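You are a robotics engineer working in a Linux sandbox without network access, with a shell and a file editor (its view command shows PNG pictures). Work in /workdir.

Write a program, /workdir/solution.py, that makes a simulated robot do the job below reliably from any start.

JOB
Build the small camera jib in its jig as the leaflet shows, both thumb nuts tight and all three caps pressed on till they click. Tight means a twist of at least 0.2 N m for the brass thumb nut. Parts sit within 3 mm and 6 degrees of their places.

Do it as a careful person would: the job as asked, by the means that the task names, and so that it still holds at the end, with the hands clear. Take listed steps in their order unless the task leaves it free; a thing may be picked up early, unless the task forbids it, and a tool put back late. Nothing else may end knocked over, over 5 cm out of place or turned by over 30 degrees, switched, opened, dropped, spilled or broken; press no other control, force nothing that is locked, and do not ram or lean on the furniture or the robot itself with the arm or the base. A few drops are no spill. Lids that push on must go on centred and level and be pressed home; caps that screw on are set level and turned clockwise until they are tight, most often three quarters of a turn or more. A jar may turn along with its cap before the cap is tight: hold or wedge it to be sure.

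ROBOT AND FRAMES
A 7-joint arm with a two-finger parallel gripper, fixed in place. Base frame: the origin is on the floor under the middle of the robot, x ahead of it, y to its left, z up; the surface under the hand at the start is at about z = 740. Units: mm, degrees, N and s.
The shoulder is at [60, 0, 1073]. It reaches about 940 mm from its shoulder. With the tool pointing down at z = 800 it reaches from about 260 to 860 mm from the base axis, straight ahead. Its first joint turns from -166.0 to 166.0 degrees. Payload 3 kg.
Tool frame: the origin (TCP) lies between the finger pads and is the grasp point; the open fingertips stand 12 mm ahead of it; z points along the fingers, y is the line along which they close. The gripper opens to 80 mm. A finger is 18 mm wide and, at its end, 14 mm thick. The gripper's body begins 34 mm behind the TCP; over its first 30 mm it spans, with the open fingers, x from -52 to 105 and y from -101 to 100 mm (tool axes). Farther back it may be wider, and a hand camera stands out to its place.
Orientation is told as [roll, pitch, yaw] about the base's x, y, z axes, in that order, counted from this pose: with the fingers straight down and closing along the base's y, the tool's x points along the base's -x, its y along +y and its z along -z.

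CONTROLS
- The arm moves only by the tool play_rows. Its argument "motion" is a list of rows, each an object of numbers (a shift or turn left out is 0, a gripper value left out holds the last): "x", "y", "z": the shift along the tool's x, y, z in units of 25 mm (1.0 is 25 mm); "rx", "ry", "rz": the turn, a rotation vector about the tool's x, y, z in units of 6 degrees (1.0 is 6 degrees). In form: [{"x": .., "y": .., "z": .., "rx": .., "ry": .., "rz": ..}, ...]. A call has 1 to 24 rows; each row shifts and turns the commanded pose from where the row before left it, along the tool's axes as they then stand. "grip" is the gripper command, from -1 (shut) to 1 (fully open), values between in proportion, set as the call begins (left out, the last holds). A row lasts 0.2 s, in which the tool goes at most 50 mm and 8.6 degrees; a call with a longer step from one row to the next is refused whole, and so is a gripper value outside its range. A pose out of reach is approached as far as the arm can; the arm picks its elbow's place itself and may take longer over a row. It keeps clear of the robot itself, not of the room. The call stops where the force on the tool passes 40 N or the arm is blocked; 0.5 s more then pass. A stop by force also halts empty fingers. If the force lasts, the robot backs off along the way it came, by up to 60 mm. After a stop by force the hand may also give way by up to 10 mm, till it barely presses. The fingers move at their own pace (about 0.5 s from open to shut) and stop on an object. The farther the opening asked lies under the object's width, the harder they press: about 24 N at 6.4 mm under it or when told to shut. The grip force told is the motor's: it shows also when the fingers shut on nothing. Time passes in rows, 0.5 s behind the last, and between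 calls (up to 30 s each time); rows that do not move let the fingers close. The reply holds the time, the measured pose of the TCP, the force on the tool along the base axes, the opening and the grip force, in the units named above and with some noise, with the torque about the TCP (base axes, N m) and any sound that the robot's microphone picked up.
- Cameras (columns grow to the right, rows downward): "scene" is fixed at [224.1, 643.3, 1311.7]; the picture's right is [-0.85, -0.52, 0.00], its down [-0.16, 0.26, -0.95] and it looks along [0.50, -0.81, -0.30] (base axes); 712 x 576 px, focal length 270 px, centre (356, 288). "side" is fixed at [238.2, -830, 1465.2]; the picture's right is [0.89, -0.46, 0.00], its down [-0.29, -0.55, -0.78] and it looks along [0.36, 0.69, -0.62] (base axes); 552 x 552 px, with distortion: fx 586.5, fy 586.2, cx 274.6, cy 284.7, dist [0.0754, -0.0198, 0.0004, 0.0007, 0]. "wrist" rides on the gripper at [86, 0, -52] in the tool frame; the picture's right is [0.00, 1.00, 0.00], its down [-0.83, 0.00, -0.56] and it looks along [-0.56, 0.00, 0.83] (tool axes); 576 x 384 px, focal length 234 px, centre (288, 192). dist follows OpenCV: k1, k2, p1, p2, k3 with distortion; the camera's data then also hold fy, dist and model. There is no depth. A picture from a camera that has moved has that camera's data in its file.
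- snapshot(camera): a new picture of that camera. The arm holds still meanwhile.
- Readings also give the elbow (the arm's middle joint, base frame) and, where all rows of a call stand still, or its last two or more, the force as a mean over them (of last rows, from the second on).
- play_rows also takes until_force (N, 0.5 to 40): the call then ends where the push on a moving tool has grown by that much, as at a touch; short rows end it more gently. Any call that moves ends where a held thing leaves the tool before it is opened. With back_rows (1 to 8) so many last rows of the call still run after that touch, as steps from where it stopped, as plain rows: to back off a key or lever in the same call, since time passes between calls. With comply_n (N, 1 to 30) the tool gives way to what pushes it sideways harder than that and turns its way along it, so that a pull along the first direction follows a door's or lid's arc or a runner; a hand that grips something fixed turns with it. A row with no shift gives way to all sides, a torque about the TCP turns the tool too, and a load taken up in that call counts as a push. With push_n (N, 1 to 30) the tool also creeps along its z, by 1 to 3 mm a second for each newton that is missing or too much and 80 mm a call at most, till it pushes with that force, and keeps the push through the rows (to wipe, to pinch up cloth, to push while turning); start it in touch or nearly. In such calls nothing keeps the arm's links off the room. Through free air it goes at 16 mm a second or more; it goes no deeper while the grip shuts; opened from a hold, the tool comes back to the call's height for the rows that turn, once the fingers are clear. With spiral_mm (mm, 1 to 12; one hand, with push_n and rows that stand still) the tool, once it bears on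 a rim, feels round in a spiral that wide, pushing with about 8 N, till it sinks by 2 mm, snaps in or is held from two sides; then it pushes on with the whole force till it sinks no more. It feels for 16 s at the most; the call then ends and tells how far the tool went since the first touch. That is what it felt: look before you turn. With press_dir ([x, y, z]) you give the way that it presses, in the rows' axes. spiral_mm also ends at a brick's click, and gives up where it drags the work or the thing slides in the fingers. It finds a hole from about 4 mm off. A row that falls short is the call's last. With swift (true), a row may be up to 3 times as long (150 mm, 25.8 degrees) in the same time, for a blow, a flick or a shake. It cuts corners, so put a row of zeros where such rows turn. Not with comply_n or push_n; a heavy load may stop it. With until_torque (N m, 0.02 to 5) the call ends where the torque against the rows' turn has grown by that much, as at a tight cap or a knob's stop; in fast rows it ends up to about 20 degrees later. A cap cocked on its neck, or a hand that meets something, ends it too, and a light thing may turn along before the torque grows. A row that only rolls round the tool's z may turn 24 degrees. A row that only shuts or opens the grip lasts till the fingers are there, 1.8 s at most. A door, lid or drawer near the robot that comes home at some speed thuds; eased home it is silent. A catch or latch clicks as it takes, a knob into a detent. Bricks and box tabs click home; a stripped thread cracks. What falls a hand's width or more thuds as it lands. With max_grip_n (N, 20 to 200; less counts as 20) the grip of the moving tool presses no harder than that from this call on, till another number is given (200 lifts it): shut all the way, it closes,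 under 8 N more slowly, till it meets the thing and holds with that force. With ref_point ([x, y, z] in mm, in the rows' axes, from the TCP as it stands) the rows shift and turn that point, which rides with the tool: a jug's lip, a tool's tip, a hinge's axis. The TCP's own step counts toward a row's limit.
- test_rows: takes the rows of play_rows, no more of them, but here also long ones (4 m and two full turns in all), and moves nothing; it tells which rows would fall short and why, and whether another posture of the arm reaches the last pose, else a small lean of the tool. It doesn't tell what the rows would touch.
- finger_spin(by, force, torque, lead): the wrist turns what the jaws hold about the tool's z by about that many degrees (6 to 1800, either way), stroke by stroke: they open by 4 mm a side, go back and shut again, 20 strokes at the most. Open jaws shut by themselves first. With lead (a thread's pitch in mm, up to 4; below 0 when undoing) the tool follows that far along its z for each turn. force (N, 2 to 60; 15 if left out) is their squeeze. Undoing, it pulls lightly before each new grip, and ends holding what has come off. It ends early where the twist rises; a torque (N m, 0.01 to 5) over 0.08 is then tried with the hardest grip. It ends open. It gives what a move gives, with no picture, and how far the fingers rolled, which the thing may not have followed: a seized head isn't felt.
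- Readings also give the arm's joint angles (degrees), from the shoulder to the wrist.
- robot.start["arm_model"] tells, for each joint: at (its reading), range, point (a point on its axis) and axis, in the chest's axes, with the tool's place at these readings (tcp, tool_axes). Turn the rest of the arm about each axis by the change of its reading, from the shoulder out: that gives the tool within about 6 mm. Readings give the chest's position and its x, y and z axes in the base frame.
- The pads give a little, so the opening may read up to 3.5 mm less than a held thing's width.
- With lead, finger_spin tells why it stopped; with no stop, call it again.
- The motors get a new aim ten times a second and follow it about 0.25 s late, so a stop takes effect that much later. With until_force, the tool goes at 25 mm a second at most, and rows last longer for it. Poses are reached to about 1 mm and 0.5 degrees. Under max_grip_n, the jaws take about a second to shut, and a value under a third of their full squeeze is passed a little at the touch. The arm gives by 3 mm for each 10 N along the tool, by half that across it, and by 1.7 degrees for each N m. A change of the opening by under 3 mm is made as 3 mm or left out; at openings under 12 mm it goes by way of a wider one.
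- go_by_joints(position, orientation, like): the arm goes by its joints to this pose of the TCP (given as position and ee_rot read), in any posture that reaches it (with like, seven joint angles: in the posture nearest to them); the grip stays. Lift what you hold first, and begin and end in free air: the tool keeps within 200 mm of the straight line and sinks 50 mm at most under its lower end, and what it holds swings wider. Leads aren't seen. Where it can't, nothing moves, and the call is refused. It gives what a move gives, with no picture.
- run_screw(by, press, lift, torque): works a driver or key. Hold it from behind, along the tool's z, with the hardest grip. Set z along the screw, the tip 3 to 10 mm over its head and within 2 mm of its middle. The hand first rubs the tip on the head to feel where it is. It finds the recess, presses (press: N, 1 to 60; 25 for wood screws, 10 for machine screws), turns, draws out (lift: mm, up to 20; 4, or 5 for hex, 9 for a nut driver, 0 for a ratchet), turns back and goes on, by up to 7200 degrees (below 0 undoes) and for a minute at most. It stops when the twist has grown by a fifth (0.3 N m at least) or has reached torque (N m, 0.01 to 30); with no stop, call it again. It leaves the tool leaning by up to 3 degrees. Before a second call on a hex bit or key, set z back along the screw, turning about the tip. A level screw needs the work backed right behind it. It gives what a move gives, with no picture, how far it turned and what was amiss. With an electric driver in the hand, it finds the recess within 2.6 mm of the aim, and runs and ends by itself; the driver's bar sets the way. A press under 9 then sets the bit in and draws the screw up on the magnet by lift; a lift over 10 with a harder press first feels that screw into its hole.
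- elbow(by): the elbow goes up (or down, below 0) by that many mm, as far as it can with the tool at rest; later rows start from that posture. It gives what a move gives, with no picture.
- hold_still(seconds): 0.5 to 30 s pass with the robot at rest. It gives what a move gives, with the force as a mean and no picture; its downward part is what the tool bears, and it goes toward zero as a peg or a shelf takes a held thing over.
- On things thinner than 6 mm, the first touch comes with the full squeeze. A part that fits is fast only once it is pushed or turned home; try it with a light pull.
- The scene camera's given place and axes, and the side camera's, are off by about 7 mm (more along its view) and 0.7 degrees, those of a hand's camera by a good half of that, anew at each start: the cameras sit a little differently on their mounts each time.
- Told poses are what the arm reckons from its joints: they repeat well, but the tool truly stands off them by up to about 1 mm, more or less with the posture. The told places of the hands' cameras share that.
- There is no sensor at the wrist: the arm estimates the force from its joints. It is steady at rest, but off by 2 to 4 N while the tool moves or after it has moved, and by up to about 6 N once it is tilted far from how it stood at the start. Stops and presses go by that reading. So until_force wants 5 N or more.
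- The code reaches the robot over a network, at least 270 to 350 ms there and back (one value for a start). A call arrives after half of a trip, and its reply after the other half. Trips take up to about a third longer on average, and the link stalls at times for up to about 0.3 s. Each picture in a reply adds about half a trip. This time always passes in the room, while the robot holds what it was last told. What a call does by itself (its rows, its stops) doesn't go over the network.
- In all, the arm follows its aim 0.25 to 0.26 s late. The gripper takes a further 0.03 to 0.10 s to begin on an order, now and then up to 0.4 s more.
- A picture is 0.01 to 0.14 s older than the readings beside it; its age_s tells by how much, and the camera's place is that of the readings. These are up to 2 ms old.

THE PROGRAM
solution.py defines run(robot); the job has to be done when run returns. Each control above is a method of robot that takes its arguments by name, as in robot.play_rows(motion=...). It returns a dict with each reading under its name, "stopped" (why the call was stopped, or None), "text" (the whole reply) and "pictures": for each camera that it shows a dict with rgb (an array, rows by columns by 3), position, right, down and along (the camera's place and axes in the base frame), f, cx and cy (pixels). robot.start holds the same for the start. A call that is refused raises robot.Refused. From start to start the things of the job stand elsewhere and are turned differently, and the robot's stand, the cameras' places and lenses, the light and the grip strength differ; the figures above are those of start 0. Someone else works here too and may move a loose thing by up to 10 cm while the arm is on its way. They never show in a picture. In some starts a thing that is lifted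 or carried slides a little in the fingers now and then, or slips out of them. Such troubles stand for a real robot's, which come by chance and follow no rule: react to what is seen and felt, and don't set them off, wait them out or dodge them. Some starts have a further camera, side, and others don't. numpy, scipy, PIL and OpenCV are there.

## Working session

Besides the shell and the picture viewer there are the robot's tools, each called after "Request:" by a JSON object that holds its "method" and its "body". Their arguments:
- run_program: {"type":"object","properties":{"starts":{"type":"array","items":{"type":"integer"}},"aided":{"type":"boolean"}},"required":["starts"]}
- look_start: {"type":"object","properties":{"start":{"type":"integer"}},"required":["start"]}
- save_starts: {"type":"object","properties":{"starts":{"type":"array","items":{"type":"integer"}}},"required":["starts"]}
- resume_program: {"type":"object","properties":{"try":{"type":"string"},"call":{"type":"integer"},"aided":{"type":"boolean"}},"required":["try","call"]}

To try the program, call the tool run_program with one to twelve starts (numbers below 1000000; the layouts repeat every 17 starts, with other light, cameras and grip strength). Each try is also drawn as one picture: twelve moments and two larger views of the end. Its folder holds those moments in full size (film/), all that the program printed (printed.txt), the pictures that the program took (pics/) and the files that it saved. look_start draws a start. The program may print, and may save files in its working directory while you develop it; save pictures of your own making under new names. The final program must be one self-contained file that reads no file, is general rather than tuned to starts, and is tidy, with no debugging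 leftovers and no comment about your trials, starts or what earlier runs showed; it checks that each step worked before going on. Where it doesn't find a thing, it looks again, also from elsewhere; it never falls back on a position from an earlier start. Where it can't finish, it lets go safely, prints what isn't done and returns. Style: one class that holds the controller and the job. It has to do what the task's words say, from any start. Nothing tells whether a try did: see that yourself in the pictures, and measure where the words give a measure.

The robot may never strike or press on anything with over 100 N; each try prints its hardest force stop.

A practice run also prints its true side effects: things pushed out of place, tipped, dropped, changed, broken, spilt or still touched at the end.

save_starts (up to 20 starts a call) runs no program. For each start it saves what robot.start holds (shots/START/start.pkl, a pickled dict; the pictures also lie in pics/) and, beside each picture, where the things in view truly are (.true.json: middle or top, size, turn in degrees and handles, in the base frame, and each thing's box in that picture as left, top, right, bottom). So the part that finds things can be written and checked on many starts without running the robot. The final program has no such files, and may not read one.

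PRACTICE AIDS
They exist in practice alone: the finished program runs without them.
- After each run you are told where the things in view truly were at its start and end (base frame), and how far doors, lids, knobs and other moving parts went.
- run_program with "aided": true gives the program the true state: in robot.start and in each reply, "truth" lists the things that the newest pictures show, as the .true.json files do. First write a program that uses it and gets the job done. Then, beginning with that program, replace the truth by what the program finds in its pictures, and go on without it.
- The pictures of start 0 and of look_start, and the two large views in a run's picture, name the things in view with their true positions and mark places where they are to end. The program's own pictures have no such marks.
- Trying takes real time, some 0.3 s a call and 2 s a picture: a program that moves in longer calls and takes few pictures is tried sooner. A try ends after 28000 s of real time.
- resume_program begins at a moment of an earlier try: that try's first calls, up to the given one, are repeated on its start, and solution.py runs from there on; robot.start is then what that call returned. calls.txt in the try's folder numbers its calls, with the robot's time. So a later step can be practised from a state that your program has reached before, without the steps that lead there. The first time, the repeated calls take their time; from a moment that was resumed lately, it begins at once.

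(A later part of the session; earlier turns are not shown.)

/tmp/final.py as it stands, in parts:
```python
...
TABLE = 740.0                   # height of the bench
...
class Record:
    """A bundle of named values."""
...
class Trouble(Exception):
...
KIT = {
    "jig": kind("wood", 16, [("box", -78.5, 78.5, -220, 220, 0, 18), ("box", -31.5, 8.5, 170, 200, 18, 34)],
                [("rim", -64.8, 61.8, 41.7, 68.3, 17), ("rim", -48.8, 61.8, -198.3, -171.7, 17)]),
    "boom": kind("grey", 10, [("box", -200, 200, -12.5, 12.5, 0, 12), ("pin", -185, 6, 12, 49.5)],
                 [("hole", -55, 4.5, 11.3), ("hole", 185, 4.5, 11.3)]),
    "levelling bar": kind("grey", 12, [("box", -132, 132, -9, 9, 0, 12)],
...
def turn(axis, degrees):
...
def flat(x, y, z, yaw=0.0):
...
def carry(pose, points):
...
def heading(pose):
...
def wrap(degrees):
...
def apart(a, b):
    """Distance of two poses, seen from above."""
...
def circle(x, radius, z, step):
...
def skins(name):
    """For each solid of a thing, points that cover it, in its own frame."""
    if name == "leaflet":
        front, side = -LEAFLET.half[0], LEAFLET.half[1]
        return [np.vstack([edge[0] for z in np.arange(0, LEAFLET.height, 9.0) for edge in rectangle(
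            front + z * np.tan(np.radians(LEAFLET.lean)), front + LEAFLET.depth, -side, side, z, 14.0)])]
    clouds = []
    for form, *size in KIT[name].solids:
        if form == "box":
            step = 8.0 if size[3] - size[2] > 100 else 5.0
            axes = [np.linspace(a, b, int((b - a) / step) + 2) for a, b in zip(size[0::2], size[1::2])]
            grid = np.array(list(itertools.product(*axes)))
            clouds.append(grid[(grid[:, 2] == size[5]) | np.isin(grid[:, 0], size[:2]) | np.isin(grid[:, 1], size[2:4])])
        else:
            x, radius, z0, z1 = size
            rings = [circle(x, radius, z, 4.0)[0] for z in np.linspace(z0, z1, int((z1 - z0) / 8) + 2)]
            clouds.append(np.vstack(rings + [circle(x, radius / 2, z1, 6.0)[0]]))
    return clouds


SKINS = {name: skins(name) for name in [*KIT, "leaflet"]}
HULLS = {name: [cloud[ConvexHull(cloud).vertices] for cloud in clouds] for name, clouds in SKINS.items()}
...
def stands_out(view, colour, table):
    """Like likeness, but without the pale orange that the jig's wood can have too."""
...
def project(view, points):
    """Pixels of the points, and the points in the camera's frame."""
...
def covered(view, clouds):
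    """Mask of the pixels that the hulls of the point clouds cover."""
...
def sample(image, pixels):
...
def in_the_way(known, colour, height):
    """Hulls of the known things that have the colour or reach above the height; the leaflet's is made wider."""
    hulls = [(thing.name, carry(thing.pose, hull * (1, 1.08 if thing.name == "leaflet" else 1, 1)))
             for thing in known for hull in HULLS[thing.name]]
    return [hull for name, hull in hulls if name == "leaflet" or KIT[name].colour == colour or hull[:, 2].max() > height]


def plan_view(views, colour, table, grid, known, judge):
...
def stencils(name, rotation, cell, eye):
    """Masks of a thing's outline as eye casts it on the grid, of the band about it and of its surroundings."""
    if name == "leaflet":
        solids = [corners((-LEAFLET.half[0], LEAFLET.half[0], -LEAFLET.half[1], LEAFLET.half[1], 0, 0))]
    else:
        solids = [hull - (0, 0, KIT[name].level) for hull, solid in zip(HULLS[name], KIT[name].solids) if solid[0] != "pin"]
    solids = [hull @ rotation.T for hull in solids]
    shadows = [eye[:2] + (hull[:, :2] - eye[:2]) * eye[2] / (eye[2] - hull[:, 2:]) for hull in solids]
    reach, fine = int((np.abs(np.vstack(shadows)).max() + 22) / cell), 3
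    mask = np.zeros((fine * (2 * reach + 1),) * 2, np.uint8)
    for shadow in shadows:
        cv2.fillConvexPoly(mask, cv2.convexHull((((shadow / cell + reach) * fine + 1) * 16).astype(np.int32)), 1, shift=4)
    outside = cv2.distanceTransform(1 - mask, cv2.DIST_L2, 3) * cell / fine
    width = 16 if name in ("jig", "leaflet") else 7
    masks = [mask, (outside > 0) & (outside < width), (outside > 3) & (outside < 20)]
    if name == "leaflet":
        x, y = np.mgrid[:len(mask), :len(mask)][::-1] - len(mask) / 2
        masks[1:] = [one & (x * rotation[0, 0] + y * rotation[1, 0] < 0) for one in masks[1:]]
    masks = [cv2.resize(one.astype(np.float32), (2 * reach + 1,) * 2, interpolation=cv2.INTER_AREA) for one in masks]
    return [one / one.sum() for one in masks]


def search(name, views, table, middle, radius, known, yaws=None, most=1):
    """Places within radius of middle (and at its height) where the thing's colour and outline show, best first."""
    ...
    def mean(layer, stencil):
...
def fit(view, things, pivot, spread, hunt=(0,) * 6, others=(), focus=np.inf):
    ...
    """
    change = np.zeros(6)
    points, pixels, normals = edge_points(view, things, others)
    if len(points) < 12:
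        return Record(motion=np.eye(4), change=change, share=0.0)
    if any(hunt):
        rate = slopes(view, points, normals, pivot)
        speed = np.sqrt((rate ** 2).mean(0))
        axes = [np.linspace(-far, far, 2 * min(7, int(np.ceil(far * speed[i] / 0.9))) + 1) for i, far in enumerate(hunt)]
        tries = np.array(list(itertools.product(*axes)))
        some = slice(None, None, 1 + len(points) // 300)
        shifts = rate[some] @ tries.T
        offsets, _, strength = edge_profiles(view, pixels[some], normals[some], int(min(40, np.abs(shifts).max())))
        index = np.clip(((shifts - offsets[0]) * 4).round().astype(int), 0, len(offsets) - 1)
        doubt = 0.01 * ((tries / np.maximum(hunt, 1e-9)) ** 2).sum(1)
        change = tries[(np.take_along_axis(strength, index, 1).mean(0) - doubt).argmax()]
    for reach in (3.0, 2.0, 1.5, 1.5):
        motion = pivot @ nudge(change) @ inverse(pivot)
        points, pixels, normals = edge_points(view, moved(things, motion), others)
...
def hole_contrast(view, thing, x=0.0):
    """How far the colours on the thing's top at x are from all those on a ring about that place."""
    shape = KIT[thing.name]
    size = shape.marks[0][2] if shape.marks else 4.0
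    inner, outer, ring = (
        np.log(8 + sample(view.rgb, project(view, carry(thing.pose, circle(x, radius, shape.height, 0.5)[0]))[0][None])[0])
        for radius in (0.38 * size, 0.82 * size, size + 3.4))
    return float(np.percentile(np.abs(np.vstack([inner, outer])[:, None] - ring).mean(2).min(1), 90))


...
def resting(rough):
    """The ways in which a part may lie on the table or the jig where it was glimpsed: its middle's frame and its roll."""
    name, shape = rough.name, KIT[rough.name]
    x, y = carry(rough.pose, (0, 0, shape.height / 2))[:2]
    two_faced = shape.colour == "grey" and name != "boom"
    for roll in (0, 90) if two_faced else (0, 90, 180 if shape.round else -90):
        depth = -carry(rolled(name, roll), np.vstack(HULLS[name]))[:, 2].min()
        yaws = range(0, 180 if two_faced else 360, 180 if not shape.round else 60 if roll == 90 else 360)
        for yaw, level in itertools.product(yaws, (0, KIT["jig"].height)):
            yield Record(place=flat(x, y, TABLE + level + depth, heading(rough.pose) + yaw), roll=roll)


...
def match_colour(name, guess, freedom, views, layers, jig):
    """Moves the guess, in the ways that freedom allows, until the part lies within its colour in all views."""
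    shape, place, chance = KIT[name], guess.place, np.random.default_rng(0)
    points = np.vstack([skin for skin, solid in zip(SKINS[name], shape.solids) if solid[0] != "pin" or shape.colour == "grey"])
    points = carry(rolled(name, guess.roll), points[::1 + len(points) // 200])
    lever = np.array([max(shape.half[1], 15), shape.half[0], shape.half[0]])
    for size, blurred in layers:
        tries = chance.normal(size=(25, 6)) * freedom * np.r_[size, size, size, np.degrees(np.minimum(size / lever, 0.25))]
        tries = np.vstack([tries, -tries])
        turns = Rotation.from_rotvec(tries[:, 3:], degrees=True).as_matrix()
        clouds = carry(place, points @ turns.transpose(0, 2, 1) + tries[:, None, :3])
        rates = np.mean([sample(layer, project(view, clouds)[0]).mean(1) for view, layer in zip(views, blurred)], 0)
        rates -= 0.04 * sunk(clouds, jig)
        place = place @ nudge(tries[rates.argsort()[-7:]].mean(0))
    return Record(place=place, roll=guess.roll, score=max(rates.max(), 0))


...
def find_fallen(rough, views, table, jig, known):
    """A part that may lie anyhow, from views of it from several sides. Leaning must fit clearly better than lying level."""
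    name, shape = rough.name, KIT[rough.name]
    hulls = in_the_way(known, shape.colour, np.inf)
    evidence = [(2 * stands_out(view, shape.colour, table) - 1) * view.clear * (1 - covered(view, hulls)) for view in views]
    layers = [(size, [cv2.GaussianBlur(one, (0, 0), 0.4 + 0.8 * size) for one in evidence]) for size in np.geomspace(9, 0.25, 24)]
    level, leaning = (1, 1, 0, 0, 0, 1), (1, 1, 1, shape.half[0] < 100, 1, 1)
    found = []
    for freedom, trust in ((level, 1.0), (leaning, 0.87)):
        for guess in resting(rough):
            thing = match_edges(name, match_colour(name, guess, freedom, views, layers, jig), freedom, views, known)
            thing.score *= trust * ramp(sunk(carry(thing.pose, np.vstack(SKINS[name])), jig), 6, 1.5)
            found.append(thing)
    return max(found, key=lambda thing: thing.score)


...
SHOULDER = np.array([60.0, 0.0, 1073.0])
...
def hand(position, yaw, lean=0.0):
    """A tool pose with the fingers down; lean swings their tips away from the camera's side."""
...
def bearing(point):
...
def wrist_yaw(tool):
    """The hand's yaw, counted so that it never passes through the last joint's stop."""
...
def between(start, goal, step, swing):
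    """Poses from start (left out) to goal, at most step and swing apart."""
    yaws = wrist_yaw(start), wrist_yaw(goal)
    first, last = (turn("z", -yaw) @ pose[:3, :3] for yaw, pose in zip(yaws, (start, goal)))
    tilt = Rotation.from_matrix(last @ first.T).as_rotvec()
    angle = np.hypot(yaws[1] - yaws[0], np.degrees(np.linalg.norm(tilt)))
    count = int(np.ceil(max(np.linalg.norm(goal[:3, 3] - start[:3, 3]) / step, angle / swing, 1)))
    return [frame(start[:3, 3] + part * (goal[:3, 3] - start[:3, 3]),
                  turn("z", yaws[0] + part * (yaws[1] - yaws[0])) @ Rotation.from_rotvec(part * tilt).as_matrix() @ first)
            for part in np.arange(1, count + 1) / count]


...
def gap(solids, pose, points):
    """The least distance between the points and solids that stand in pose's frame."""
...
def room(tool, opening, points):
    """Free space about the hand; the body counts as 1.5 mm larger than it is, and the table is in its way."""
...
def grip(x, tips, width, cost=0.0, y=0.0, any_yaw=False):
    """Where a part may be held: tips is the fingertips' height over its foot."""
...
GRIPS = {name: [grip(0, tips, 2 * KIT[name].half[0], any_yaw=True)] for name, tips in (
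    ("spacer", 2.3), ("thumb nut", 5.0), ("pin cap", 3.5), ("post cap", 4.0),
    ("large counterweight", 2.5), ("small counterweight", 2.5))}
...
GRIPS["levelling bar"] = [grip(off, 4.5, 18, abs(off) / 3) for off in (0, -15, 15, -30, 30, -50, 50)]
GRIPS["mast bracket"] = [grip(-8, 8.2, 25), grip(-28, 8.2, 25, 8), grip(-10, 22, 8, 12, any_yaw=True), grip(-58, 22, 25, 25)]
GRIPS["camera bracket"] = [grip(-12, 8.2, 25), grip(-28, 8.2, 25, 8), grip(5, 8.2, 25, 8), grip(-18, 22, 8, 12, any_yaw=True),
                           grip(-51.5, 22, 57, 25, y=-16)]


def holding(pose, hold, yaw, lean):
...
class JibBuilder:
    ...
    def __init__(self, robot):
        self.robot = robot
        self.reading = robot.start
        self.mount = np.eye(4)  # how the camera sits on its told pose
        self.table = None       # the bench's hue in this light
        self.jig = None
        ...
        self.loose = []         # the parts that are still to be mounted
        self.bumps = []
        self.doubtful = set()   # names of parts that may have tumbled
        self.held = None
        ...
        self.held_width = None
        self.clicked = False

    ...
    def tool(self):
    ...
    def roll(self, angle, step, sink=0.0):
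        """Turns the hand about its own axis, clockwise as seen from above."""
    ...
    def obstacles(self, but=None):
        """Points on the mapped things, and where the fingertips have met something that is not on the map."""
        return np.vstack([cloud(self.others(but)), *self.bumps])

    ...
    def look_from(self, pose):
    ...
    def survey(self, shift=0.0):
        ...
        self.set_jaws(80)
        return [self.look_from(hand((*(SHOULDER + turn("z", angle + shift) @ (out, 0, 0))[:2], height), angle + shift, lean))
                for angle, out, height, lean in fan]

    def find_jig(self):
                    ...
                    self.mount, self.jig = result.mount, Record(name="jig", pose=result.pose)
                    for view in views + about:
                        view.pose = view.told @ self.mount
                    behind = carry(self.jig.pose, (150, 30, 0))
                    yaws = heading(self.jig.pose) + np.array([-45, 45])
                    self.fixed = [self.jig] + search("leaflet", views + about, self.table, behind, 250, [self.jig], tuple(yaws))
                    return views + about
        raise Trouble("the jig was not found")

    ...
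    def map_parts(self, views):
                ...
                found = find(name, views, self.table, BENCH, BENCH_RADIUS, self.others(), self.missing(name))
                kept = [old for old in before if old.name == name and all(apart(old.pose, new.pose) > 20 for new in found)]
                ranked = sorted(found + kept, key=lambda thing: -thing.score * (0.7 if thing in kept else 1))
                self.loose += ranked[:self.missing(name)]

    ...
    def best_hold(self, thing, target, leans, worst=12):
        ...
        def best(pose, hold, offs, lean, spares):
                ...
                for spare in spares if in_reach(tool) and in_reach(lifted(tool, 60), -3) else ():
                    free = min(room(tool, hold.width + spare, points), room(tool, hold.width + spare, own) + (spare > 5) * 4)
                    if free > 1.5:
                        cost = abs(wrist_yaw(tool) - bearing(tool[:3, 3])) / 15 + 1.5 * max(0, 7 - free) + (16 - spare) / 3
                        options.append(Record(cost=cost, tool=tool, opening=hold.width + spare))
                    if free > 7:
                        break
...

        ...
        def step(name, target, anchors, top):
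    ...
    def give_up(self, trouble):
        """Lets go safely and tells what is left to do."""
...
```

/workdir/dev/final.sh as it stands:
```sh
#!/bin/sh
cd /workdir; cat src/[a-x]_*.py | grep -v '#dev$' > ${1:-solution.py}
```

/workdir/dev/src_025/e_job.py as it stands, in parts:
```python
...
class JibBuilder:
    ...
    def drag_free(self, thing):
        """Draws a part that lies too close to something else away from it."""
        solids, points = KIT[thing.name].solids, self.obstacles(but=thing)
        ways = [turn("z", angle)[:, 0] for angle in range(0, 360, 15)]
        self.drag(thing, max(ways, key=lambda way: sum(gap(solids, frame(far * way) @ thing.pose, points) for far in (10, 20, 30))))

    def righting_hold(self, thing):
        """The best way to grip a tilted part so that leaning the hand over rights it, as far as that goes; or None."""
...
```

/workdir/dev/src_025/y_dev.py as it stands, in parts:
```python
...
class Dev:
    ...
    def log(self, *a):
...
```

```bash
cd /workdir; sed -n '331,$p' src/e_job.py
```

```text
        self.rise(40)

    def set_down(self, spot):
        """Puts the held part on the table."""
        thing = self.held
        if KIT[thing.name].round:
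            spot = flat(*spot[:3, 3], heading(self.tool @ self.in_hand) + bearing(spot[:3, 3]) - bearing(self.tool[:3, 3]))
        self.travel(lifted(spot, 20) @ inverse(self.in_hand))
        self.rise(-55, 4, until_force=7)
        thing.pose = spot
        self.release(self.opening + 14)

    def free_spot(self, thing, yaw):
        """A place on the table, between the robot and the jig, with room about it."""
        points = self.obstacles(but=thing)
        spots = [flat(*carry(self.jig.pose, (x, y, 0)), yaw) for x in range(-270, -140, 20) for y in range(-260, 261, 20)]
        return max(spots, key=lambda spot: min(gap(KIT[thing.name].solids, spot, points), 60) - apart(spot, thing.pose) / 25)

    def fingertips_on(self, point, but):
        """The best pose for pressing on the point with the shut fingers."""
        points, options = self.obstacles(but), []
        for lean, off in itertools.product((0, 4, 8, 14), range(-90, 91, 15)):
            tool = holding(frame(point), grip(0, 0, 0), bearing(point) + off, lean)
            if in_reach(tool):
                options.append((min(room(tool, 0, points), 6) - abs(off) / 100 - lean / 4, tool))
        if not options:
            raise Trouble("the place is out of reach")
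        return max(options, key=lambda option: option[0])[1]

    def drag(self, thing, way, far, over_rim=False):
        """Draws a part along with the fingertips on its top. With only their edge on its leading rim, it tips over."""
        middle = carry(thing.pose, (0, 0, KIT[thing.name].height / 2))
        body = carry(thing.pose, SKINS[thing.name][0])
        top = np.r_[middle[:2], body[np.linalg.norm(body - middle, axis=1) < 30, 2].max()]
        tool = self.fingertips_on(top + 2 * way, thing)
        if over_rim:
            tool = frame(way * (np.abs(way @ tool[:3, :2]) @ (9, 14))) @ tool
        DEV.log("  drag", thing.name, way, far, wrist_yaw(tool), over_rim)  #dev
        self.travel(lifted(tool, 30))
        self.set_jaws(0)
        self.settle(lifted(tool, 10))
        self.move(lifted(tool, -4), 5, until_force=6)
        self.move(frame(far * way) @ self.tool, 3, push_n=12)
        self.rise(40)
        thing.pose = frame((far - 5) * way) @ thing.pose

    def drag_free(self, thing):
        """Draws a part that lies too close to something else away from it; if it is hemmed in, a neighbour instead."""
        options = []
        for mover in self.loose:
            if mover is thing or gap(KIT[thing.name].solids, thing.pose, cloud([mover])) < 25:
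                solids, points = KIT[mover.name].solids, self.obstacles(but=mover)
                for way in (turn("z", angle)[:, 0] for angle in range(0, 360, 15)):
                    now, *then = (gap(solids, frame(far * way) @ mover.pose, points) for far in (0, 10, 20, 30))
                    options.append((np.mean(then) - now + 8 * (mover is thing), mover, way))
        self.drag(*max(options, key=lambda option: option[0])[1:], 30)

    def righting_hold(self, thing):
        """The best way to grip a tilted part so that leaning the hand over rights it, as far as that goes; or None."""
        points, own, plans = self.obstacles(but=thing), cloud([thing]), []
        along, across, up = thing.pose[:3, :3].T
        for hold in GRIPS[thing.name]:
            if hold.any_yaw:
                yaws = np.degrees(np.arctan2(up[1], up[0])) + np.arange(0, 360, 180 if abs(up[2]) < 0.9 else 30)
            else:
                yaws = heading(thing.pose) + np.array([0, 180])
            point = carry(thing.pose, (hold.x, hold.y, hold.tips + (10 if hold.width < 10 else 3)))
            for yaw, lean, aside, rise in itertools.product(yaws, range(-48, 25, 12), (0, -4, 4), (3, 6, 9)):
                ahead = turn("z", yaw)[:, 0]
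                swing = np.arctan2(up @ ahead, up[2]) if hold.any_yaw else -np.arctan(along[2] / (along @ ahead))
                last = np.clip(lean + np.degrees(swing), -52, 26)
                left = slant(hand(point, yaw, last) @ inverse(hand(point, yaw, lean)) @ thing.pose)
                cost = hold.cost / 2 + left / 2 + (abs(lean) + abs(last)) / 10 + abs(aside) + rise
                take = Record(tool=hand(point + aside * ahead + (0, 0, rise), yaw, lean), opening=hold.width + 16)
                plans.append(Record(cost=cost, hold=hold, lean=last, take=take))
        for plan in sorted(plans, key=lambda plan: plan.cost):
            tool, opening = plan.take.tool, plan.take.opening
            tips = min(carry(tool, corners(box))[:, 2].min() for box in finger_boxes(opening)) - TABLE
            if tips > 1.5 and in_reach(tool) and in_reach(lifted(tool, 60), -3):
                if room(tool, opening, points) > 1.5 and room(tool, opening, own) > 1.5:
                    return plan
        return None

    def stand_up(self, thing, plan):
        """Takes a tilted part to a free place and leaves it there upright, or on its side if it lay upside down."""
        if not self.pick(thing, plan):
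            return
        self.in_hand, points, options = inverse(self.tool) @ thing.pose, self.obstacles(), []
        boxes = HAND_BOXES + finger_boxes(self.opening + 16)
        outline = np.vstack([carry(self.in_hand, np.vstack(HULLS[thing.name]))] + [corners(box) for box in boxes])
        for x, y, yaw in itertools.product(range(-270, -140, 30), range(-270, 271, 30), (0, 90, -90)):
            tool = hand(carry(self.jig.pose, (x, y, 0)), yaw, plan.lean)
            tool = lifted(tool, TABLE + 1.5 - carry(tool, outline)[:, 2].min())
            if in_reach(tool) and in_reach(lifted(tool, 80)):
                free = min(gap([("box", *box) for box in boxes], tool, points) + 15,
                           gap(KIT[thing.name].solids, tool @ self.in_hand, points), 60)
                options.append((free - apart(tool, self.tool) / 25, tool))
        if not options:
            raise Trouble(f"there is no place to stand the {thing.name} up")
        tool = max(options, key=lambda option: option[0])[1]
        self.travel(lifted(tool, 20))
        self.move(tool, 4, until_force=7)
        thing.pose = self.tool @ self.in_hand
        self.release(self.opening + 16)

    def set_right(self, thing):
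        """Does one thing towards getting a tilted part to stand upright on the table."""
        shape, way = KIT[thing.name], -thing.pose[:3, 2] * (1, 1, 0)
        points = self.obstacles(but=thing)
        on_edge = shape.half[0] > 100 and slant(thing.pose) > 80 and thing.pose[2, 3] < TABLE + 15
        if on_edge and all(gap(shape.solids, frame(far * way) @ thing.pose, points) > 3 for far in (0, 12, 24)):
            self.drag(thing, way, 18, over_rim=True)
        elif plan := self.righting_hold(thing):
            self.stand_up(thing, plan)
        else:
            self.drag_free(thing)

    def take(self, thing, target):
        """Picks the part up so that it can be set on target, first shifting it if it lies badly. Gives the plan."""
        for attempt in range(6):
            if attempt > 1 or thing.name in self.doubtful:
                if not self.study(thing) and is_tilted(thing):
                    self.loose.remove(thing)
                    raise Trouble(f"the {thing.name} is not where it was")
            if is_tilted(thing):
                self.doubtful.add(thing.name)
                self.set_right(thing)
                continue
            self.inspect(thing)
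            plan = self.best_hold(thing, target, (0,) if thing.name == "thumb nut" else (0, 3, 6, 12))
            if plan:
                if self.pick(thing, plan):
                    return plan
                continue
            spot = self.free_spot(thing, heading(target))
            plan = self.best_hold(thing, spot, (0, 6, 12, 18, 24, -18, -24, -30, -36, -42, -48), worst=99)
            if not plan:
                self.drag_free(thing)
            elif self.pick(thing, plan):
                self.set_down(spot)
        raise Trouble(f"the {thing.name} cannot be gripped")

    # ------------------------------------------------------------ mounting

    def lower(self, goal, early):
        """Lowers the held part over its pins or into its pocket. Tells whether it went all the way."""
        for feel in (False, True, False):
            if feel and not early:
                self.push(10, spiral_mm=4)
                DEV.log("  spiral", self.reading["text"].split("chest axes")[1][70:330].replace("\n", " "))  #dev
            else:
                self.rise(goal[2, 3] + (early or -3) - self.tool[2, 3], 4, until_force=12)
            DEV.log("  down", self.tool[:3, 3] - goal[:3, 3])  #dev
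            if self.tool[2, 3] - goal[2, 3] < early + 1.5:
                return True
        return False

    def start_cap(self, goal):
        """Presses the held cap on until it clicks. Tells whether it is on its pin at least."""
        self.move(lifted(goal, 5), 3)
        for force in (10, 16, 22):
            if not self.clicked:
                self.push(force, **({"spiral_mm": 4} if self.tool[2, 3] - goal[2, 3] > 7 else {"comply_n": 3}))
                DEV.log("  pressed", force, self.tool[:3, 3] - goal[:3, 3])  #dev
        self.push(3)
        return self.clicked or self.tool[2, 3] - goal[2, 3] < 5

    def start_nut(self, goal):
        """Sets the held nut on its pin and gives it a first part of a turn. Tells whether it stands low enough."""
        self.rise(goal[2, 3] + 3 - self.tool[2, 3], 3, until_force=8)
        DEV.log("  down", self.tool[:3, 3] - goal[:3, 3])  #dev
        self.roll(np.clip(wrist_yaw(self.tool) - self.free_yaws(self.tool[:3, 3])[0], 1, 70), 8, sink=2)
        DEV.log("  started", self.tool[:3, 3] - goal[:3, 3])  #dev
        return self.tool[2, 3] - goal[2, 3] < NUT_TRAVEL + 3

    def put_on(self, step, wary):
        """Takes a part to its place and leaves it there. If wary, one that seems to have slid is not even tried."""
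        thing = self.locate(step.name)
        plan = self.take(thing, step.target)
        target = flat(*step.target[:3, 3], wrist_yaw(plan.put.tool)) if KIT[step.name].round else step.target
        clear = step.top - target[2, 3] + 9
        for _ in range(2):
            self.travel(lifted(target, clear) @ inverse(self.in_hand))
            view = self.look()
            if wary and self.has_slid(view):
                raise Trouble(f"the {step.name} has slid in the fingers")
            near = self.others(thing) + [Record(name=thing.name, pose=self.tool @ self.in_hand)]
            local = fit(view, step.anchors, target, (1, 1, 0.1, 0, 0, 0.1), (2, 2, 0, 0, 0, 0), near, 60)
            DEV.log("  local", local.change, local.share)  #dev
            goal = (target @ nudge(0.7 * local.change) if local.share > 0.6 else target) @ inverse(self.in_hand)
            self.settle(lifted(goal, clear))
            if "cap" in step.name:
                on = self.start_cap(goal)
            else:
                on = self.start_nut(goal) if step.name == "thumb nut" else self.lower(goal, plan.early)
            if on:
                felt = (goal + self.tool)[:2, 3] / 2 + (goal[:3, :3] @ self.in_hand[:3, 3])[:2]
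                step.target = flat(*felt, target[2, 3], heading(target))
                self.loose.remove(thing)
                self.release(plan.put.opening)
                return
            self.rise(goal[2, 3] + clear - self.tool[2, 3], 5)
        raise Trouble(f"the {step.name} does not go on")

    def free_yaws(self, centre):
        """The lowest and the highest yaw through which the half open hand can roll about the point."""
        points, ends = self.obstacles(), []
        for side in (-1, 1):
            yaws = side * np.arange(0, 91, 6)
            free = [in_reach(hand(centre, yaw)) and room(hand(centre, yaw), 36, points) > 3 for yaw in yaws[1:]]
            ends.append(float(yaws[(free + [False]).index(False)]))
        return ends

    def stroke(self, centre, low, high):
        """Grips the nut about centre and turns it from the high yaw to the low one. Gives where its axis was felt."""
        start = hand(centre, high)
        self.move(start)
        self.settle(start)
        self.shut()
        if abs(self.opening - 2 * KIT["thumb nut"].half[0]) > 4:
            raise Trouble("the thumb nut is not on its pin")
        across = self.tool[:3, 1] * (1, 1, 0)
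        felt = centre + 0.5 * across * (across @ (self.tool[:3, 3] - centre))
        self.roll(high - low, 12, sink=1.5)
        self.set_jaws(36)
        return felt

    def touch_top(self, top, yaw, opening):
        """Sets the fingertips lightly on a nut or cap whose top should be at the point. Tells how much higher it is."""
        above = hand(top + (0, 0, 22), yaw)
        self.rise(max(above[2, 3] - self.tool[2, 3], 0))
        if abs(self.opening - opening) > 2:
            self.set_jaws(opening)
        self.move(above)
        self.settle(above)
        self.push(7, rows=10)
        return self.tool[2, 3] - 12 - top[2]

    def run_down(self, seat, low, high):
        """Turns the nut until it sinks no more and the pads slip on it. Gives the middle of its top."""
        centre, height = seat + (0, 0, 18.5), NUT_TRAVEL
        self.play([{"x": 0.0}], max_grip_n=34)
        for _ in range(5):
            self.set_jaws(36)
            self.travel(hand(centre + (0, 0, 25), high))
            for _ in range(int(np.ceil(max(height + 0.6, 0.8) / PITCH * 360 / (high - low)))):
                centre = self.stroke(centre, low, high)
            top = np.r_[centre[:2], seat[2] + KIT["thumb nut"].height]
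            last, height = height, self.touch_top(top, low, 0)
            self.rise(10)
            DEV.log("  nut", height, centre, low, high)  #dev
            if height < 2 and last - height < 0.4:
                self.play([{"x": 0.0}], max_grip_n=200)
                return top
        raise Trouble("the thumb nut does not run down")

    def tighten(self, seat):
        """Screws the nut down, then turns it on with the fingertips pressed on its top: they bite where a weak grip slips."""
        low, high = self.free_yaws(seat + (0, 0, 18.5))
        if high - low < 30:
            raise Trouble("there is no room to turn the thumb nut")
        top = self.run_down(seat, low, high)
        for _ in range(8):
            self.touch_top(top, high - 5, 10.5)
            self.push(30, comply_n=3)
            self.roll(high - low - 10, 8, sink=3.5)
            DEV.log("  rub", round(high - 5 - wrist_yaw(self.tool)), self.reading["ft_force"][2], self.reading["torque"][2])  #dev
            self.push(2)
        self.rise(30)

    def press_cap(self, step):
        """Presses a cap that has not clicked yet home with the shut fingertips."""
        top = carry(step.target, (0, 0, KIT[step.name].height))
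        yaw = wrist_yaw(self.fingertips_on(top, None))
        self.travel(hand(top + (0, 0, 40), yaw))
        self.touch_top(top, yaw, 0)
        for force in (20, 30):
            if not self.clicked:
                self.push(force, comply_n=3)
        height = self.tool[2, 3] - 12 - top[2]
        DEV.log("  cap top", height, self.clicked)  #dev
        self.push(2)
        self.rise(30)
        if not self.clicked and abs(height) > 1:
            raise Trouble(f"the {step.name} does not click")

    def seen_in_place(self, step, rises=(0,)):
        """The part as it is seen at its place, or one of the rises over it, from either of two sides; else None."""
        place = step.target[:3, 3]
        self.set_jaws(80)
        for off in (0, 60):
            view = self.look_at(place + (0, 0, 8), 150 + 0.45 * KIT[step.name].half[0], bearing(place) + off)
            for model in [Record(name=step.name, pose=lifted(step.target, rise)) for rise in rises]:
                seen = fit(view, [model], model.pose, (2, 2, 0.1, 0.1, 0.1, 1), (3, 3, 0, 0, 0, 0), self.others())
                DEV.log("  check", step.name, seen.change, seen.share)  #dev
                coloured = "bracket" not in step.name or colour_share(view, model, self.table) > 0.4
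                if coloured and seen.share > 0.6 and np.linalg.norm(seen.change[:2]) < 2.5:
                    pose = seen.motion @ model.pose
                    return Record(name=step.name, pose=flat(*pose[:2, 3], place[2], heading(pose)))
        return None

    def let_go(self):
        """Puts a held part back where it was taken, and lifts the hand clear."""
        if self.held:
            self.set_down(self.held.pose)
        else:
            self.release(min(self.opening + 12, 80))

    def is_left_there(self, step, placed, shift):
        """After a mishap: maps the bench anew and tells whether the step's part is at its place by now."""
        self.let_go()
        views = self.survey(shift)
        self.map_parts(views)
        if not self.missing(step.name):
            return False
        if self.seen_in_place(step, (0, 3.5, NUT_TRAVEL) if step.name == "thumb nut" or "cap" in step.name else (0,)):
            return True
        self.search_fallen(step.name, views)
        return placed and self.missing(step.name) > 0 and step.name != "thumb nut"

    def do_step(self, step):
        """Mounts one part, and tries again after a mishap."""
        placed = False
        for attempt in range(7):
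            try:
                placed = doubted = attempt > 0 and self.is_left_there(step, placed, (-8, 0, 8)[attempt % 3])
                if not placed:
                    self.clicked = False
                    self.put_on(step, wary=attempt < 2)
                    placed = True
                if step.name == "thumb nut":
                    self.tighten(step.target[:3, 3])
                if "cap" in step.name and not self.clicked:
                    self.press_cap(step)
                part = self.seen_in_place(step)
                if not part and not doubted:
                    raise Trouble("it is not seen at its place")
                self.fixed.append(part or Record(name=step.name, pose=step.target))
                return
            except Trouble as trouble:
                print(f"Trying the {step.name} again: {trouble}.")
                self.doubtful.add(step.name)
                DEV.log("TROUBLE", trouble)  #dev
        raise Trouble(f"the {step.name} could not be mounted")

    def mounted(self, name):
        return next(thing for thing in self.fixed if thing.name == name)

    def find_post(self, boom):
        """The top of the boom's post, measured anew: the boom's play on its pins shows most at that end."""
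        top = (-185, 0, 49.5)
        post = frame(carry(boom.pose, top) - (0, 0, 30))
        for off in (0, 60):
            view = self.look_at(post[:3, 3], 140, bearing(post[:3, 3]) + off)
            seen = fit(view, [boom], post, (3, 3, 0.1, 0, 0, 0.3), (4, 4, 0, 0, 0, 0), self.others(boom), 40)
            DEV.log("  post", seen.change, seen.share)  #dev
            if seen.share > 0.6:
                boom.pose = seen.motion @ boom.pose
                break
        return carry(boom.pose, top)

    def steps(self):
        """The leaflet's steps: the part, its place, what that place is on, and the height of the pins or rim there."""
        def step(name, target, anchors, top):
            return Record(name=name, target=target, anchors=anchors, top=top)

        jig = self.jig.pose
        yield step("mast bracket", jig @ flat(-1.5, 55, POCKET), [self.jig], TABLE + 18)
        yield step("camera bracket", jig @ flat(6.5, -185, POCKET), [self.jig], TABLE + 18)
        brackets = [self.mounted("mast bracket"), self.mounted("camera bracket")]
        pins = [[carry(bracket.pose, (solid[1], 0, solid[4])) for solid in KIT[bracket.name].solids[2:]] for bracket in brackets]
        for bracket, pair in zip(brackets, pins):
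            for pin in pair[::-1]:
                yield step("spacer", flat(*pin[:2], TABLE + 26), [bracket], pin[2])
        for name, a, b in zip(("boom", "levelling bar"), *pins):
            holes = [mark[1] for mark in KIT[name].marks]
            pose = flat(*(a + b)[:2] / 2, TABLE + 34, np.degrees(np.arctan2(*(b - a)[1::-1]))) @ flat(-np.mean(holes), 0, 0)
            yield step(name, pose, brackets, b[2])
        for name, bracket, pair in zip(("thumb nut", "pin cap"), brackets, pins):
            for pin in pair[::-1]:
                yield step(name, flat(*pin[:2], TABLE + 46), [bracket], pin[2])
        boom = self.mounted("boom")
        post = self.find_post(boom)
        for name, height in (("large counterweight", 46), ("small counterweight", 60), ("post cap", 72)):
            yield step(name, flat(*post[:2], TABLE + height), [boom], post[2])

    def give_up(self, trouble):
        """Lets go safely and tells what is left to do."""
        try:
            self.let_go()
        except Trouble as further:
            print(f"The hand could not be cleared: {further}.")
        self.loose = []
        left = [f"{self.missing(name)} x {name}" for name in PARTS if self.missing(name)]
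        print(f"Stopped, since {trouble}. Not mounted: {', '.join(left)}.")

    def build(self):
        try:
            self.map_parts(self.find_jig())
            for shift in (8, -8):
                if any(self.missing(name) for name in PARTS):
                    self.map_parts(self.survey(shift))
            for step in self.steps():
                DEV.log("STEP", step.name, "t", self.reading["time_s"])  #dev
                self.do_step(step)
            self.rise(50)
            print("The jib is built.")
        except Trouble as trouble:
            self.give_up(trouble)


def run(robot):
    JibBuilder(robot).build()
```

```bash
cd /workdir; rm -rf dev/src_034pre; cp -r src dev/src_034pre; dev/final.sh /tmp/before.py
cat > /tmp/wrap.py <<'EOF'
def sub(f, a, b):
    p = "/workdir/src/" + f
    s = open(p).read()
    assert s.count(a) == 1, (f, a, s.count(a))
    open(p, "w").write(s.replace(a, b))

sub("b_geo.py", '''            clouds.append(grid[(grid[:, 2] == size[5]) | np.isin(grid[:, 0], size[:2]) | np.isin(grid[:, 1], size[2:4])])
''', '''            outer = (grid[:, 2] == size[5]) | np.isin(grid[:, 0], size[:2]) | np.isin(grid[:, 1], size[2:4])
            clouds.append(grid[outer])
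''')
c = "c_vis.py"
sub(c, '''    return [hull for name, hull in hulls if name == "leaflet" or KIT[name].colour == colour or hull[:, 2].max() > height]
''', '''    return [hull for name, hull in hulls
            if name == "leaflet" or KIT[name].colour == colour or hull[:, 2].max() > height]
''')
sub(c, '''        solids = [hull - (0, 0, KIT[name].level) for hull, solid in zip(HULLS[name], KIT[name].solids) if solid[0] != "pin"]
''', '''        solids = [hull - (0, 0, KIT[name].level)
                  for hull, solid in zip(HULLS[name], KIT[name].solids) if solid[0] != "pin"]
''')
sub(c, '''        cv2.fillConvexPoly(mask, cv2.convexHull((((shadow / cell + reach) * fine + 1) * 16).astype(np.int32)), 1, shift=4)
''', '''        sixteenths = ((shadow / cell + reach) * fine + 1) * 16
        cv2.fillConvexPoly(mask, cv2.convexHull(sixteenths.astype(np.int32)), 1, shift=4)
''')
sub(c, '''        axes = [np.linspace(-far, far, 2 * min(7, int(np.ceil(far * speed[i] / 0.9))) + 1) for i, far in enumerate(hunt)]
''', '''        axes = [np.linspace(-far, far, 2 * min(7, int(np.ceil(far * speed[i] / 0.9))) + 1)
                for i, far in enumerate(hunt)]
''')
sub(c, '''    inner, outer, ring = (
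        np.log(8 + sample(view.rgb, project(view, carry(thing.pose, circle(x, radius, shape.height, 0.5)[0]))[0][None])[0])
        for radius in (0.38 * size, 0.82 * size, size + 3.4))
''', '''
    def colours(radius):
        pixels = project(view, carry(thing.pose, circle(x, radius, shape.height, 0.5)[0]))[0]
        return np.log(8 + sample(view.rgb, pixels[None])[0])

    inner, outer, ring = colours(0.38 * size), colours(0.82 * size), colours(size + 3.4)
''')
sub(c, '''"""The ways in which a part may lie on the table or the jig where it was glimpsed: its middle's frame and its roll."""''',
 '''"""The ways a part may lie on the table or the jig where it was glimpsed: its middle's frame and its roll."""''')
sub(c, '''    points = np.vstack([skin for skin, solid in zip(SKINS[name], shape.solids) if solid[0] != "pin" or shape.colour == "grey"])
''', '''    points = np.vstack([skin for skin, solid in zip(SKINS[name], shape.solids)
                        if solid[0] != "pin" or shape.colour == "grey"])
''')
sub(c, '''        tries = chance.normal(size=(25, 6)) * freedom * np.r_[size, size, size, np.degrees(np.minimum(size / lever, 0.25))]
''', '''        scale = np.r_[size, size, size, np.degrees(np.minimum(size / lever, 0.25))]
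        tries = chance.normal(size=(25, 6)) * freedom * scale
''')
sub(c, '''"""A part that may lie anyhow, from views of it from several sides. Leaning must fit clearly better than lying level."""''',
 '''"""A part that may lie anyhow, from views from several sides. Leaning must fit clearly better than lying level."""''')
sub(c, '''    evidence = [(2 * stands_out(view, shape.colour, table) - 1) * view.clear * (1 - covered(view, hulls)) for view in views]
    layers = [(size, [cv2.GaussianBlur(one, (0, 0), 0.4 + 0.8 * size) for one in evidence]) for size in np.geomspace(9, 0.25, 24)]
''', '''    evidence = [(2 * stands_out(view, shape.colour, table) - 1) * view.clear * (1 - covered(view, hulls))
                for view in views]
    layers = [(size, [cv2.GaussianBlur(one, (0, 0), 0.4 + 0.8 * size) for one in evidence])
              for size in np.geomspace(9, 0.25, 24)]
''')
d = "d_hand.py"
sub(d, '''                  turn("z", yaws[0] + part * (yaws[1] - yaws[0])) @ Rotation.from_rotvec(part * tilt).as_matrix() @ first)
''', '''                  turn("z", yaws[0] + part * (yaws[1] - yaws[0]))
                  @ Rotation.from_rotvec(part * tilt).as_matrix() @ first)
''')
sub(d, '''GRIPS["mast bracket"] = [grip(-8, 8.2, 25), grip(-28, 8.2, 25, 8), grip(-10, 22, 8, 12, any_yaw=True), grip(-58, 22, 25, 25)]
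GRIPS["camera bracket"] = [grip(-12, 8.2, 25), grip(-28, 8.2, 25, 8), grip(5, 8.2, 25, 8), grip(-18, 22, 8, 12, any_yaw=True),
                           grip(-51.5, 22, 57, 25, y=-16)]
''', '''GRIPS["mast bracket"] = [grip(-8, 8.2, 25), grip(-28, 8.2, 25, 8),
                         grip(-10, 22, 8, 12, any_yaw=True), grip(-58, 22, 25, 25)]
GRIPS["camera bracket"] = [grip(-12, 8.2, 25), grip(-28, 8.2, 25, 8), grip(5, 8.2, 25, 8),
                           grip(-18, 22, 8, 12, any_yaw=True), grip(-51.5, 22, 57, 25, y=-16)]
''')
e = "e_job.py"
sub(e, '''        return [self.look_from(hand((*(SHOULDER + turn("z", angle + shift) @ (out, 0, 0))[:2], height), angle + shift, lean))
                for angle, out, height, lean in fan]
''', '''        views = []
        for angle, out, height, lean in fan:
            x, y = (SHOULDER + turn("z", angle + shift) @ (out, 0, 0))[:2]
            views.append(self.look_from(hand((x, y, height), angle + shift, lean)))
        return views
''')
sub(e, '''                    for view in views + about:
                        view.pose = view.told @ self.mount
                    behind = carry(self.jig.pose, (150, 30, 0))
                    yaws = heading(self.jig.pose) + np.array([-45, 45])
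                    self.fixed = [self.jig] + search("leaflet", views + about, self.table, behind, 250, [self.jig], tuple(yaws))
''', '''                    views += about
                    for view in views:
                        view.pose = view.told @ self.mount
                    behind = carry(self.jig.pose, (150, 30, 0))
                    yaws = heading(self.jig.pose) - 45, heading(self.jig.pose) + 45
                    self.fixed = [self.jig] + search("leaflet", views, self.table, behind, 250, [self.jig], yaws)
''')
sub(e, '''                    return views + about
''', '''                    return views
''')
sub(e, '''                kept = [old for old in before if old.name == name and all(apart(old.pose, new.pose) > 20 for new in found)]
''', '''                kept = [old for old in before
                        if old.name == name and all(apart(old.pose, new.pose) > 20 for new in found)]
''')
sub(e, '''                    free = min(room(tool, hold.width + spare, points), room(tool, hold.width + spare, own) + (spare > 5) * 4)
                    if free > 1.5:
                        cost = abs(wrist_yaw(tool) - bearing(tool[:3, 3])) / 15 + 1.5 * max(0, 7 - free) + (16 - spare) / 3
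                        options.append(Record(cost=cost, tool=tool, opening=hold.width + spare))
''', '''                    opening, twist = hold.width + spare, abs(wrist_yaw(tool) - bearing(tool[:3, 3]))
                    free = min(room(tool, opening, points), room(tool, opening, own) + 4)
                    if free > 1.5:
                        cost = twist / 15 + 1.5 * max(0, 7 - free) + (16 - spare) / 3
                        options.append(Record(cost=cost, tool=tool, opening=opening))
''')
sub(e, '''            spot = flat(*spot[:3, 3], heading(self.tool @ self.in_hand) + bearing(spot[:3, 3]) - bearing(self.tool[:3, 3]))
''', '''            swing = bearing(spot[:3, 3]) - bearing(self.tool[:3, 3])
            spot = flat(*spot[:3, 3], heading(self.tool @ self.in_hand) + swing)
''')
sub(e, '''        points = self.obstacles(but=thing)
        spots = [flat(*carry(self.jig.pose, (x, y, 0)), yaw) for x in range(-270, -140, 20) for y in range(-260, 261, 20)]
        return max(spots, key=lambda spot: min(gap(KIT[thing.name].solids, spot, points), 60) - apart(spot, thing.pose) / 25)
''', '''        solids, points = KIT[thing.name].solids, self.obstacles(but=thing)
        spots = [flat(*carry(self.jig.pose, (x, y, 0)), yaw)
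                 for x, y in itertools.product(range(-270, -140, 20), range(-260, 261, 20))]
        return max(spots, key=lambda spot: min(gap(solids, spot, points), 60) - apart(spot, thing.pose) / 25)
''')
sub(e, '''"""Screws the nut down, then turns it on with the fingertips pressed on its top: they bite where a weak grip slips."""''',
 '''"""Screws the nut down, then turns it on with the fingertips pressed on its top: they bite where pads slip."""''')
sub(e, '''        pins = [[carry(bracket.pose, (solid[1], 0, solid[4])) for solid in KIT[bracket.name].solids[2:]] for bracket in brackets]
''', '''        pins = [[carry(bracket.pose, (solid[1], 0, solid[4])) for solid in KIT[bracket.name].solids[2:]]
                for bracket in brackets]
''')
sub(e, '''            pose = flat(*(a + b)[:2] / 2, TABLE + 34, np.degrees(np.arctan2(*(b - a)[1::-1]))) @ flat(-np.mean(holes), 0, 0)
            yield step(name, pose, brackets, b[2])
''', '''            midway = flat(*(a + b)[:2] / 2, TABLE + 34, np.degrees(np.arctan2(*(b - a)[1::-1])))
            yield step(name, midway @ flat(-np.mean(holes), 0, 0), brackets, b[2])
''')
EOF
python3 /tmp/wrap.py && dev/final.sh /tmp/final.py && awk 'length>120{print FNR": "$0}' /tmp/final.py; grep -n 'DEV\|#dev\|pickle\|open(' /tmp/final.py; diff /tmp/before.py /tmp/final.py | grep -c '^[<>]'
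cat > /tmp/lint.py <<'EOF'
import ast, sys, builtins
src = open(sys.argv[1]).read(); tree = ast.parse(src)
glob = {n.name for n in tree.body if isinstance(n,(ast.FunctionDef,ast.ClassDef))}
for n in tree.body:
    if isinstance(n, ast.Assign):
        glob |= {x.id for t in n.targets for x in ast.walk(t) if isinstance(x, ast.Name)}
    if isinstance(n,(ast.Import,ast.ImportFrom)):
        glob |= {a.asname or a.name for a in n.names}
loads = {x.id for x in ast.walk(tree) if isinstance(x, ast.Name) and isinstance(x.ctx, ast.Load)}
attrs = {x.attr for x in ast.walk(tree) if isinstance(x, ast.Attribute) and isinstance(x.ctx, ast.Load)}
print("unused globals", glob - loads)
def funcs(body):
    for n in body:
        if isinstance(n, ast.FunctionDef): yield n
        if isinstance(n, ast.ClassDef): yield from funcs(n.body)
for f in funcs(tree.body):
    st = {x.id for x in ast.walk(f) if isinstance(x, ast.Name) and isinstance(x.ctx, ast.Store)} | {x.arg for x in ast.walk(f) if isinstance(x, ast.arg)} | {x.name for x in ast.walk(f) if isinstance(x,(ast.FunctionDef,ast.ExceptHandler)) and x is not f and x.name}
    ld = {x.id for x in ast.walk(f) if isinstance(x, ast.Name) and isinstance(x.ctx, ast.Load)}
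    if st - ld - {"_"}: print(f.name, "unused", st - ld - {"_"})
    und = ld - st - glob - set(dir(builtins))
    if und: print(f.name, "UNDEFINED", und)
    if f.name not in glob and f.name not in attrs and not f.name.startswith("__"): print("unused method", f.name)
kw = {k.arg for x in ast.walk(tree) if isinstance(x, ast.Call) and getattr(x.func,'id',None)=="Record" for k in x.keywords}
print("unused record fields", kw - attrs)
EOF
python3 /tmp/lint.py /tmp/final.py; cd /tmp && python3 -c "import final; print('ok')"
```

```text
95
unused globals set()
righting_hold unused {'across'}
unused record fields set()
ok
```

```bash
cd /workdir; cat > /tmp/w2.py <<'EOF'
exec(open('/tmp/wrap.py').read().split('sub("b_geo.py"')[0])
e="e_job.py"
sub(e, "        along, across, up = thing.pose[:3, :3].T\n", "        along, up = thing.pose[:3, 0], thing.pose[:3, 2]\n")
sub(e, "        self.bumps = []\n", "        self.bumps = []         # where the fingertips have met something unmapped\n")
sub(e, '''"""Points on the mapped things, and where the fingertips have met something that is not on the map."""''', '''"""Points on all that is known to be in the way."""''')
sub(e, '''        except Trouble as trouble:
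            self.give_up(trouble)
''', '''        except Exception as trouble:  # whatever ends the job, the hand is cleared first
            self.give_up(trouble)
''')
EOF
python3 /tmp/w2.py; dev/final.sh /tmp/final.py; python3 /tmp/lint.py /tmp/final.py; awk 'length>120{print FNR": "$0}' /tmp/final.py; cat dev/build.sh; dev/build.sh; grep -n "DROPS" solution.py
```

```text
unused globals set()
unused record fields set()
#!/bin/sh
cd /workdir && cat src/[a-y]_*.py > solution.py && python3 -c "import solution"
1566:    DROPS = False
1571:        if not self.DROPS or not b.held or len(b.fixed) in self.dropped or len(poses) < 6:
```

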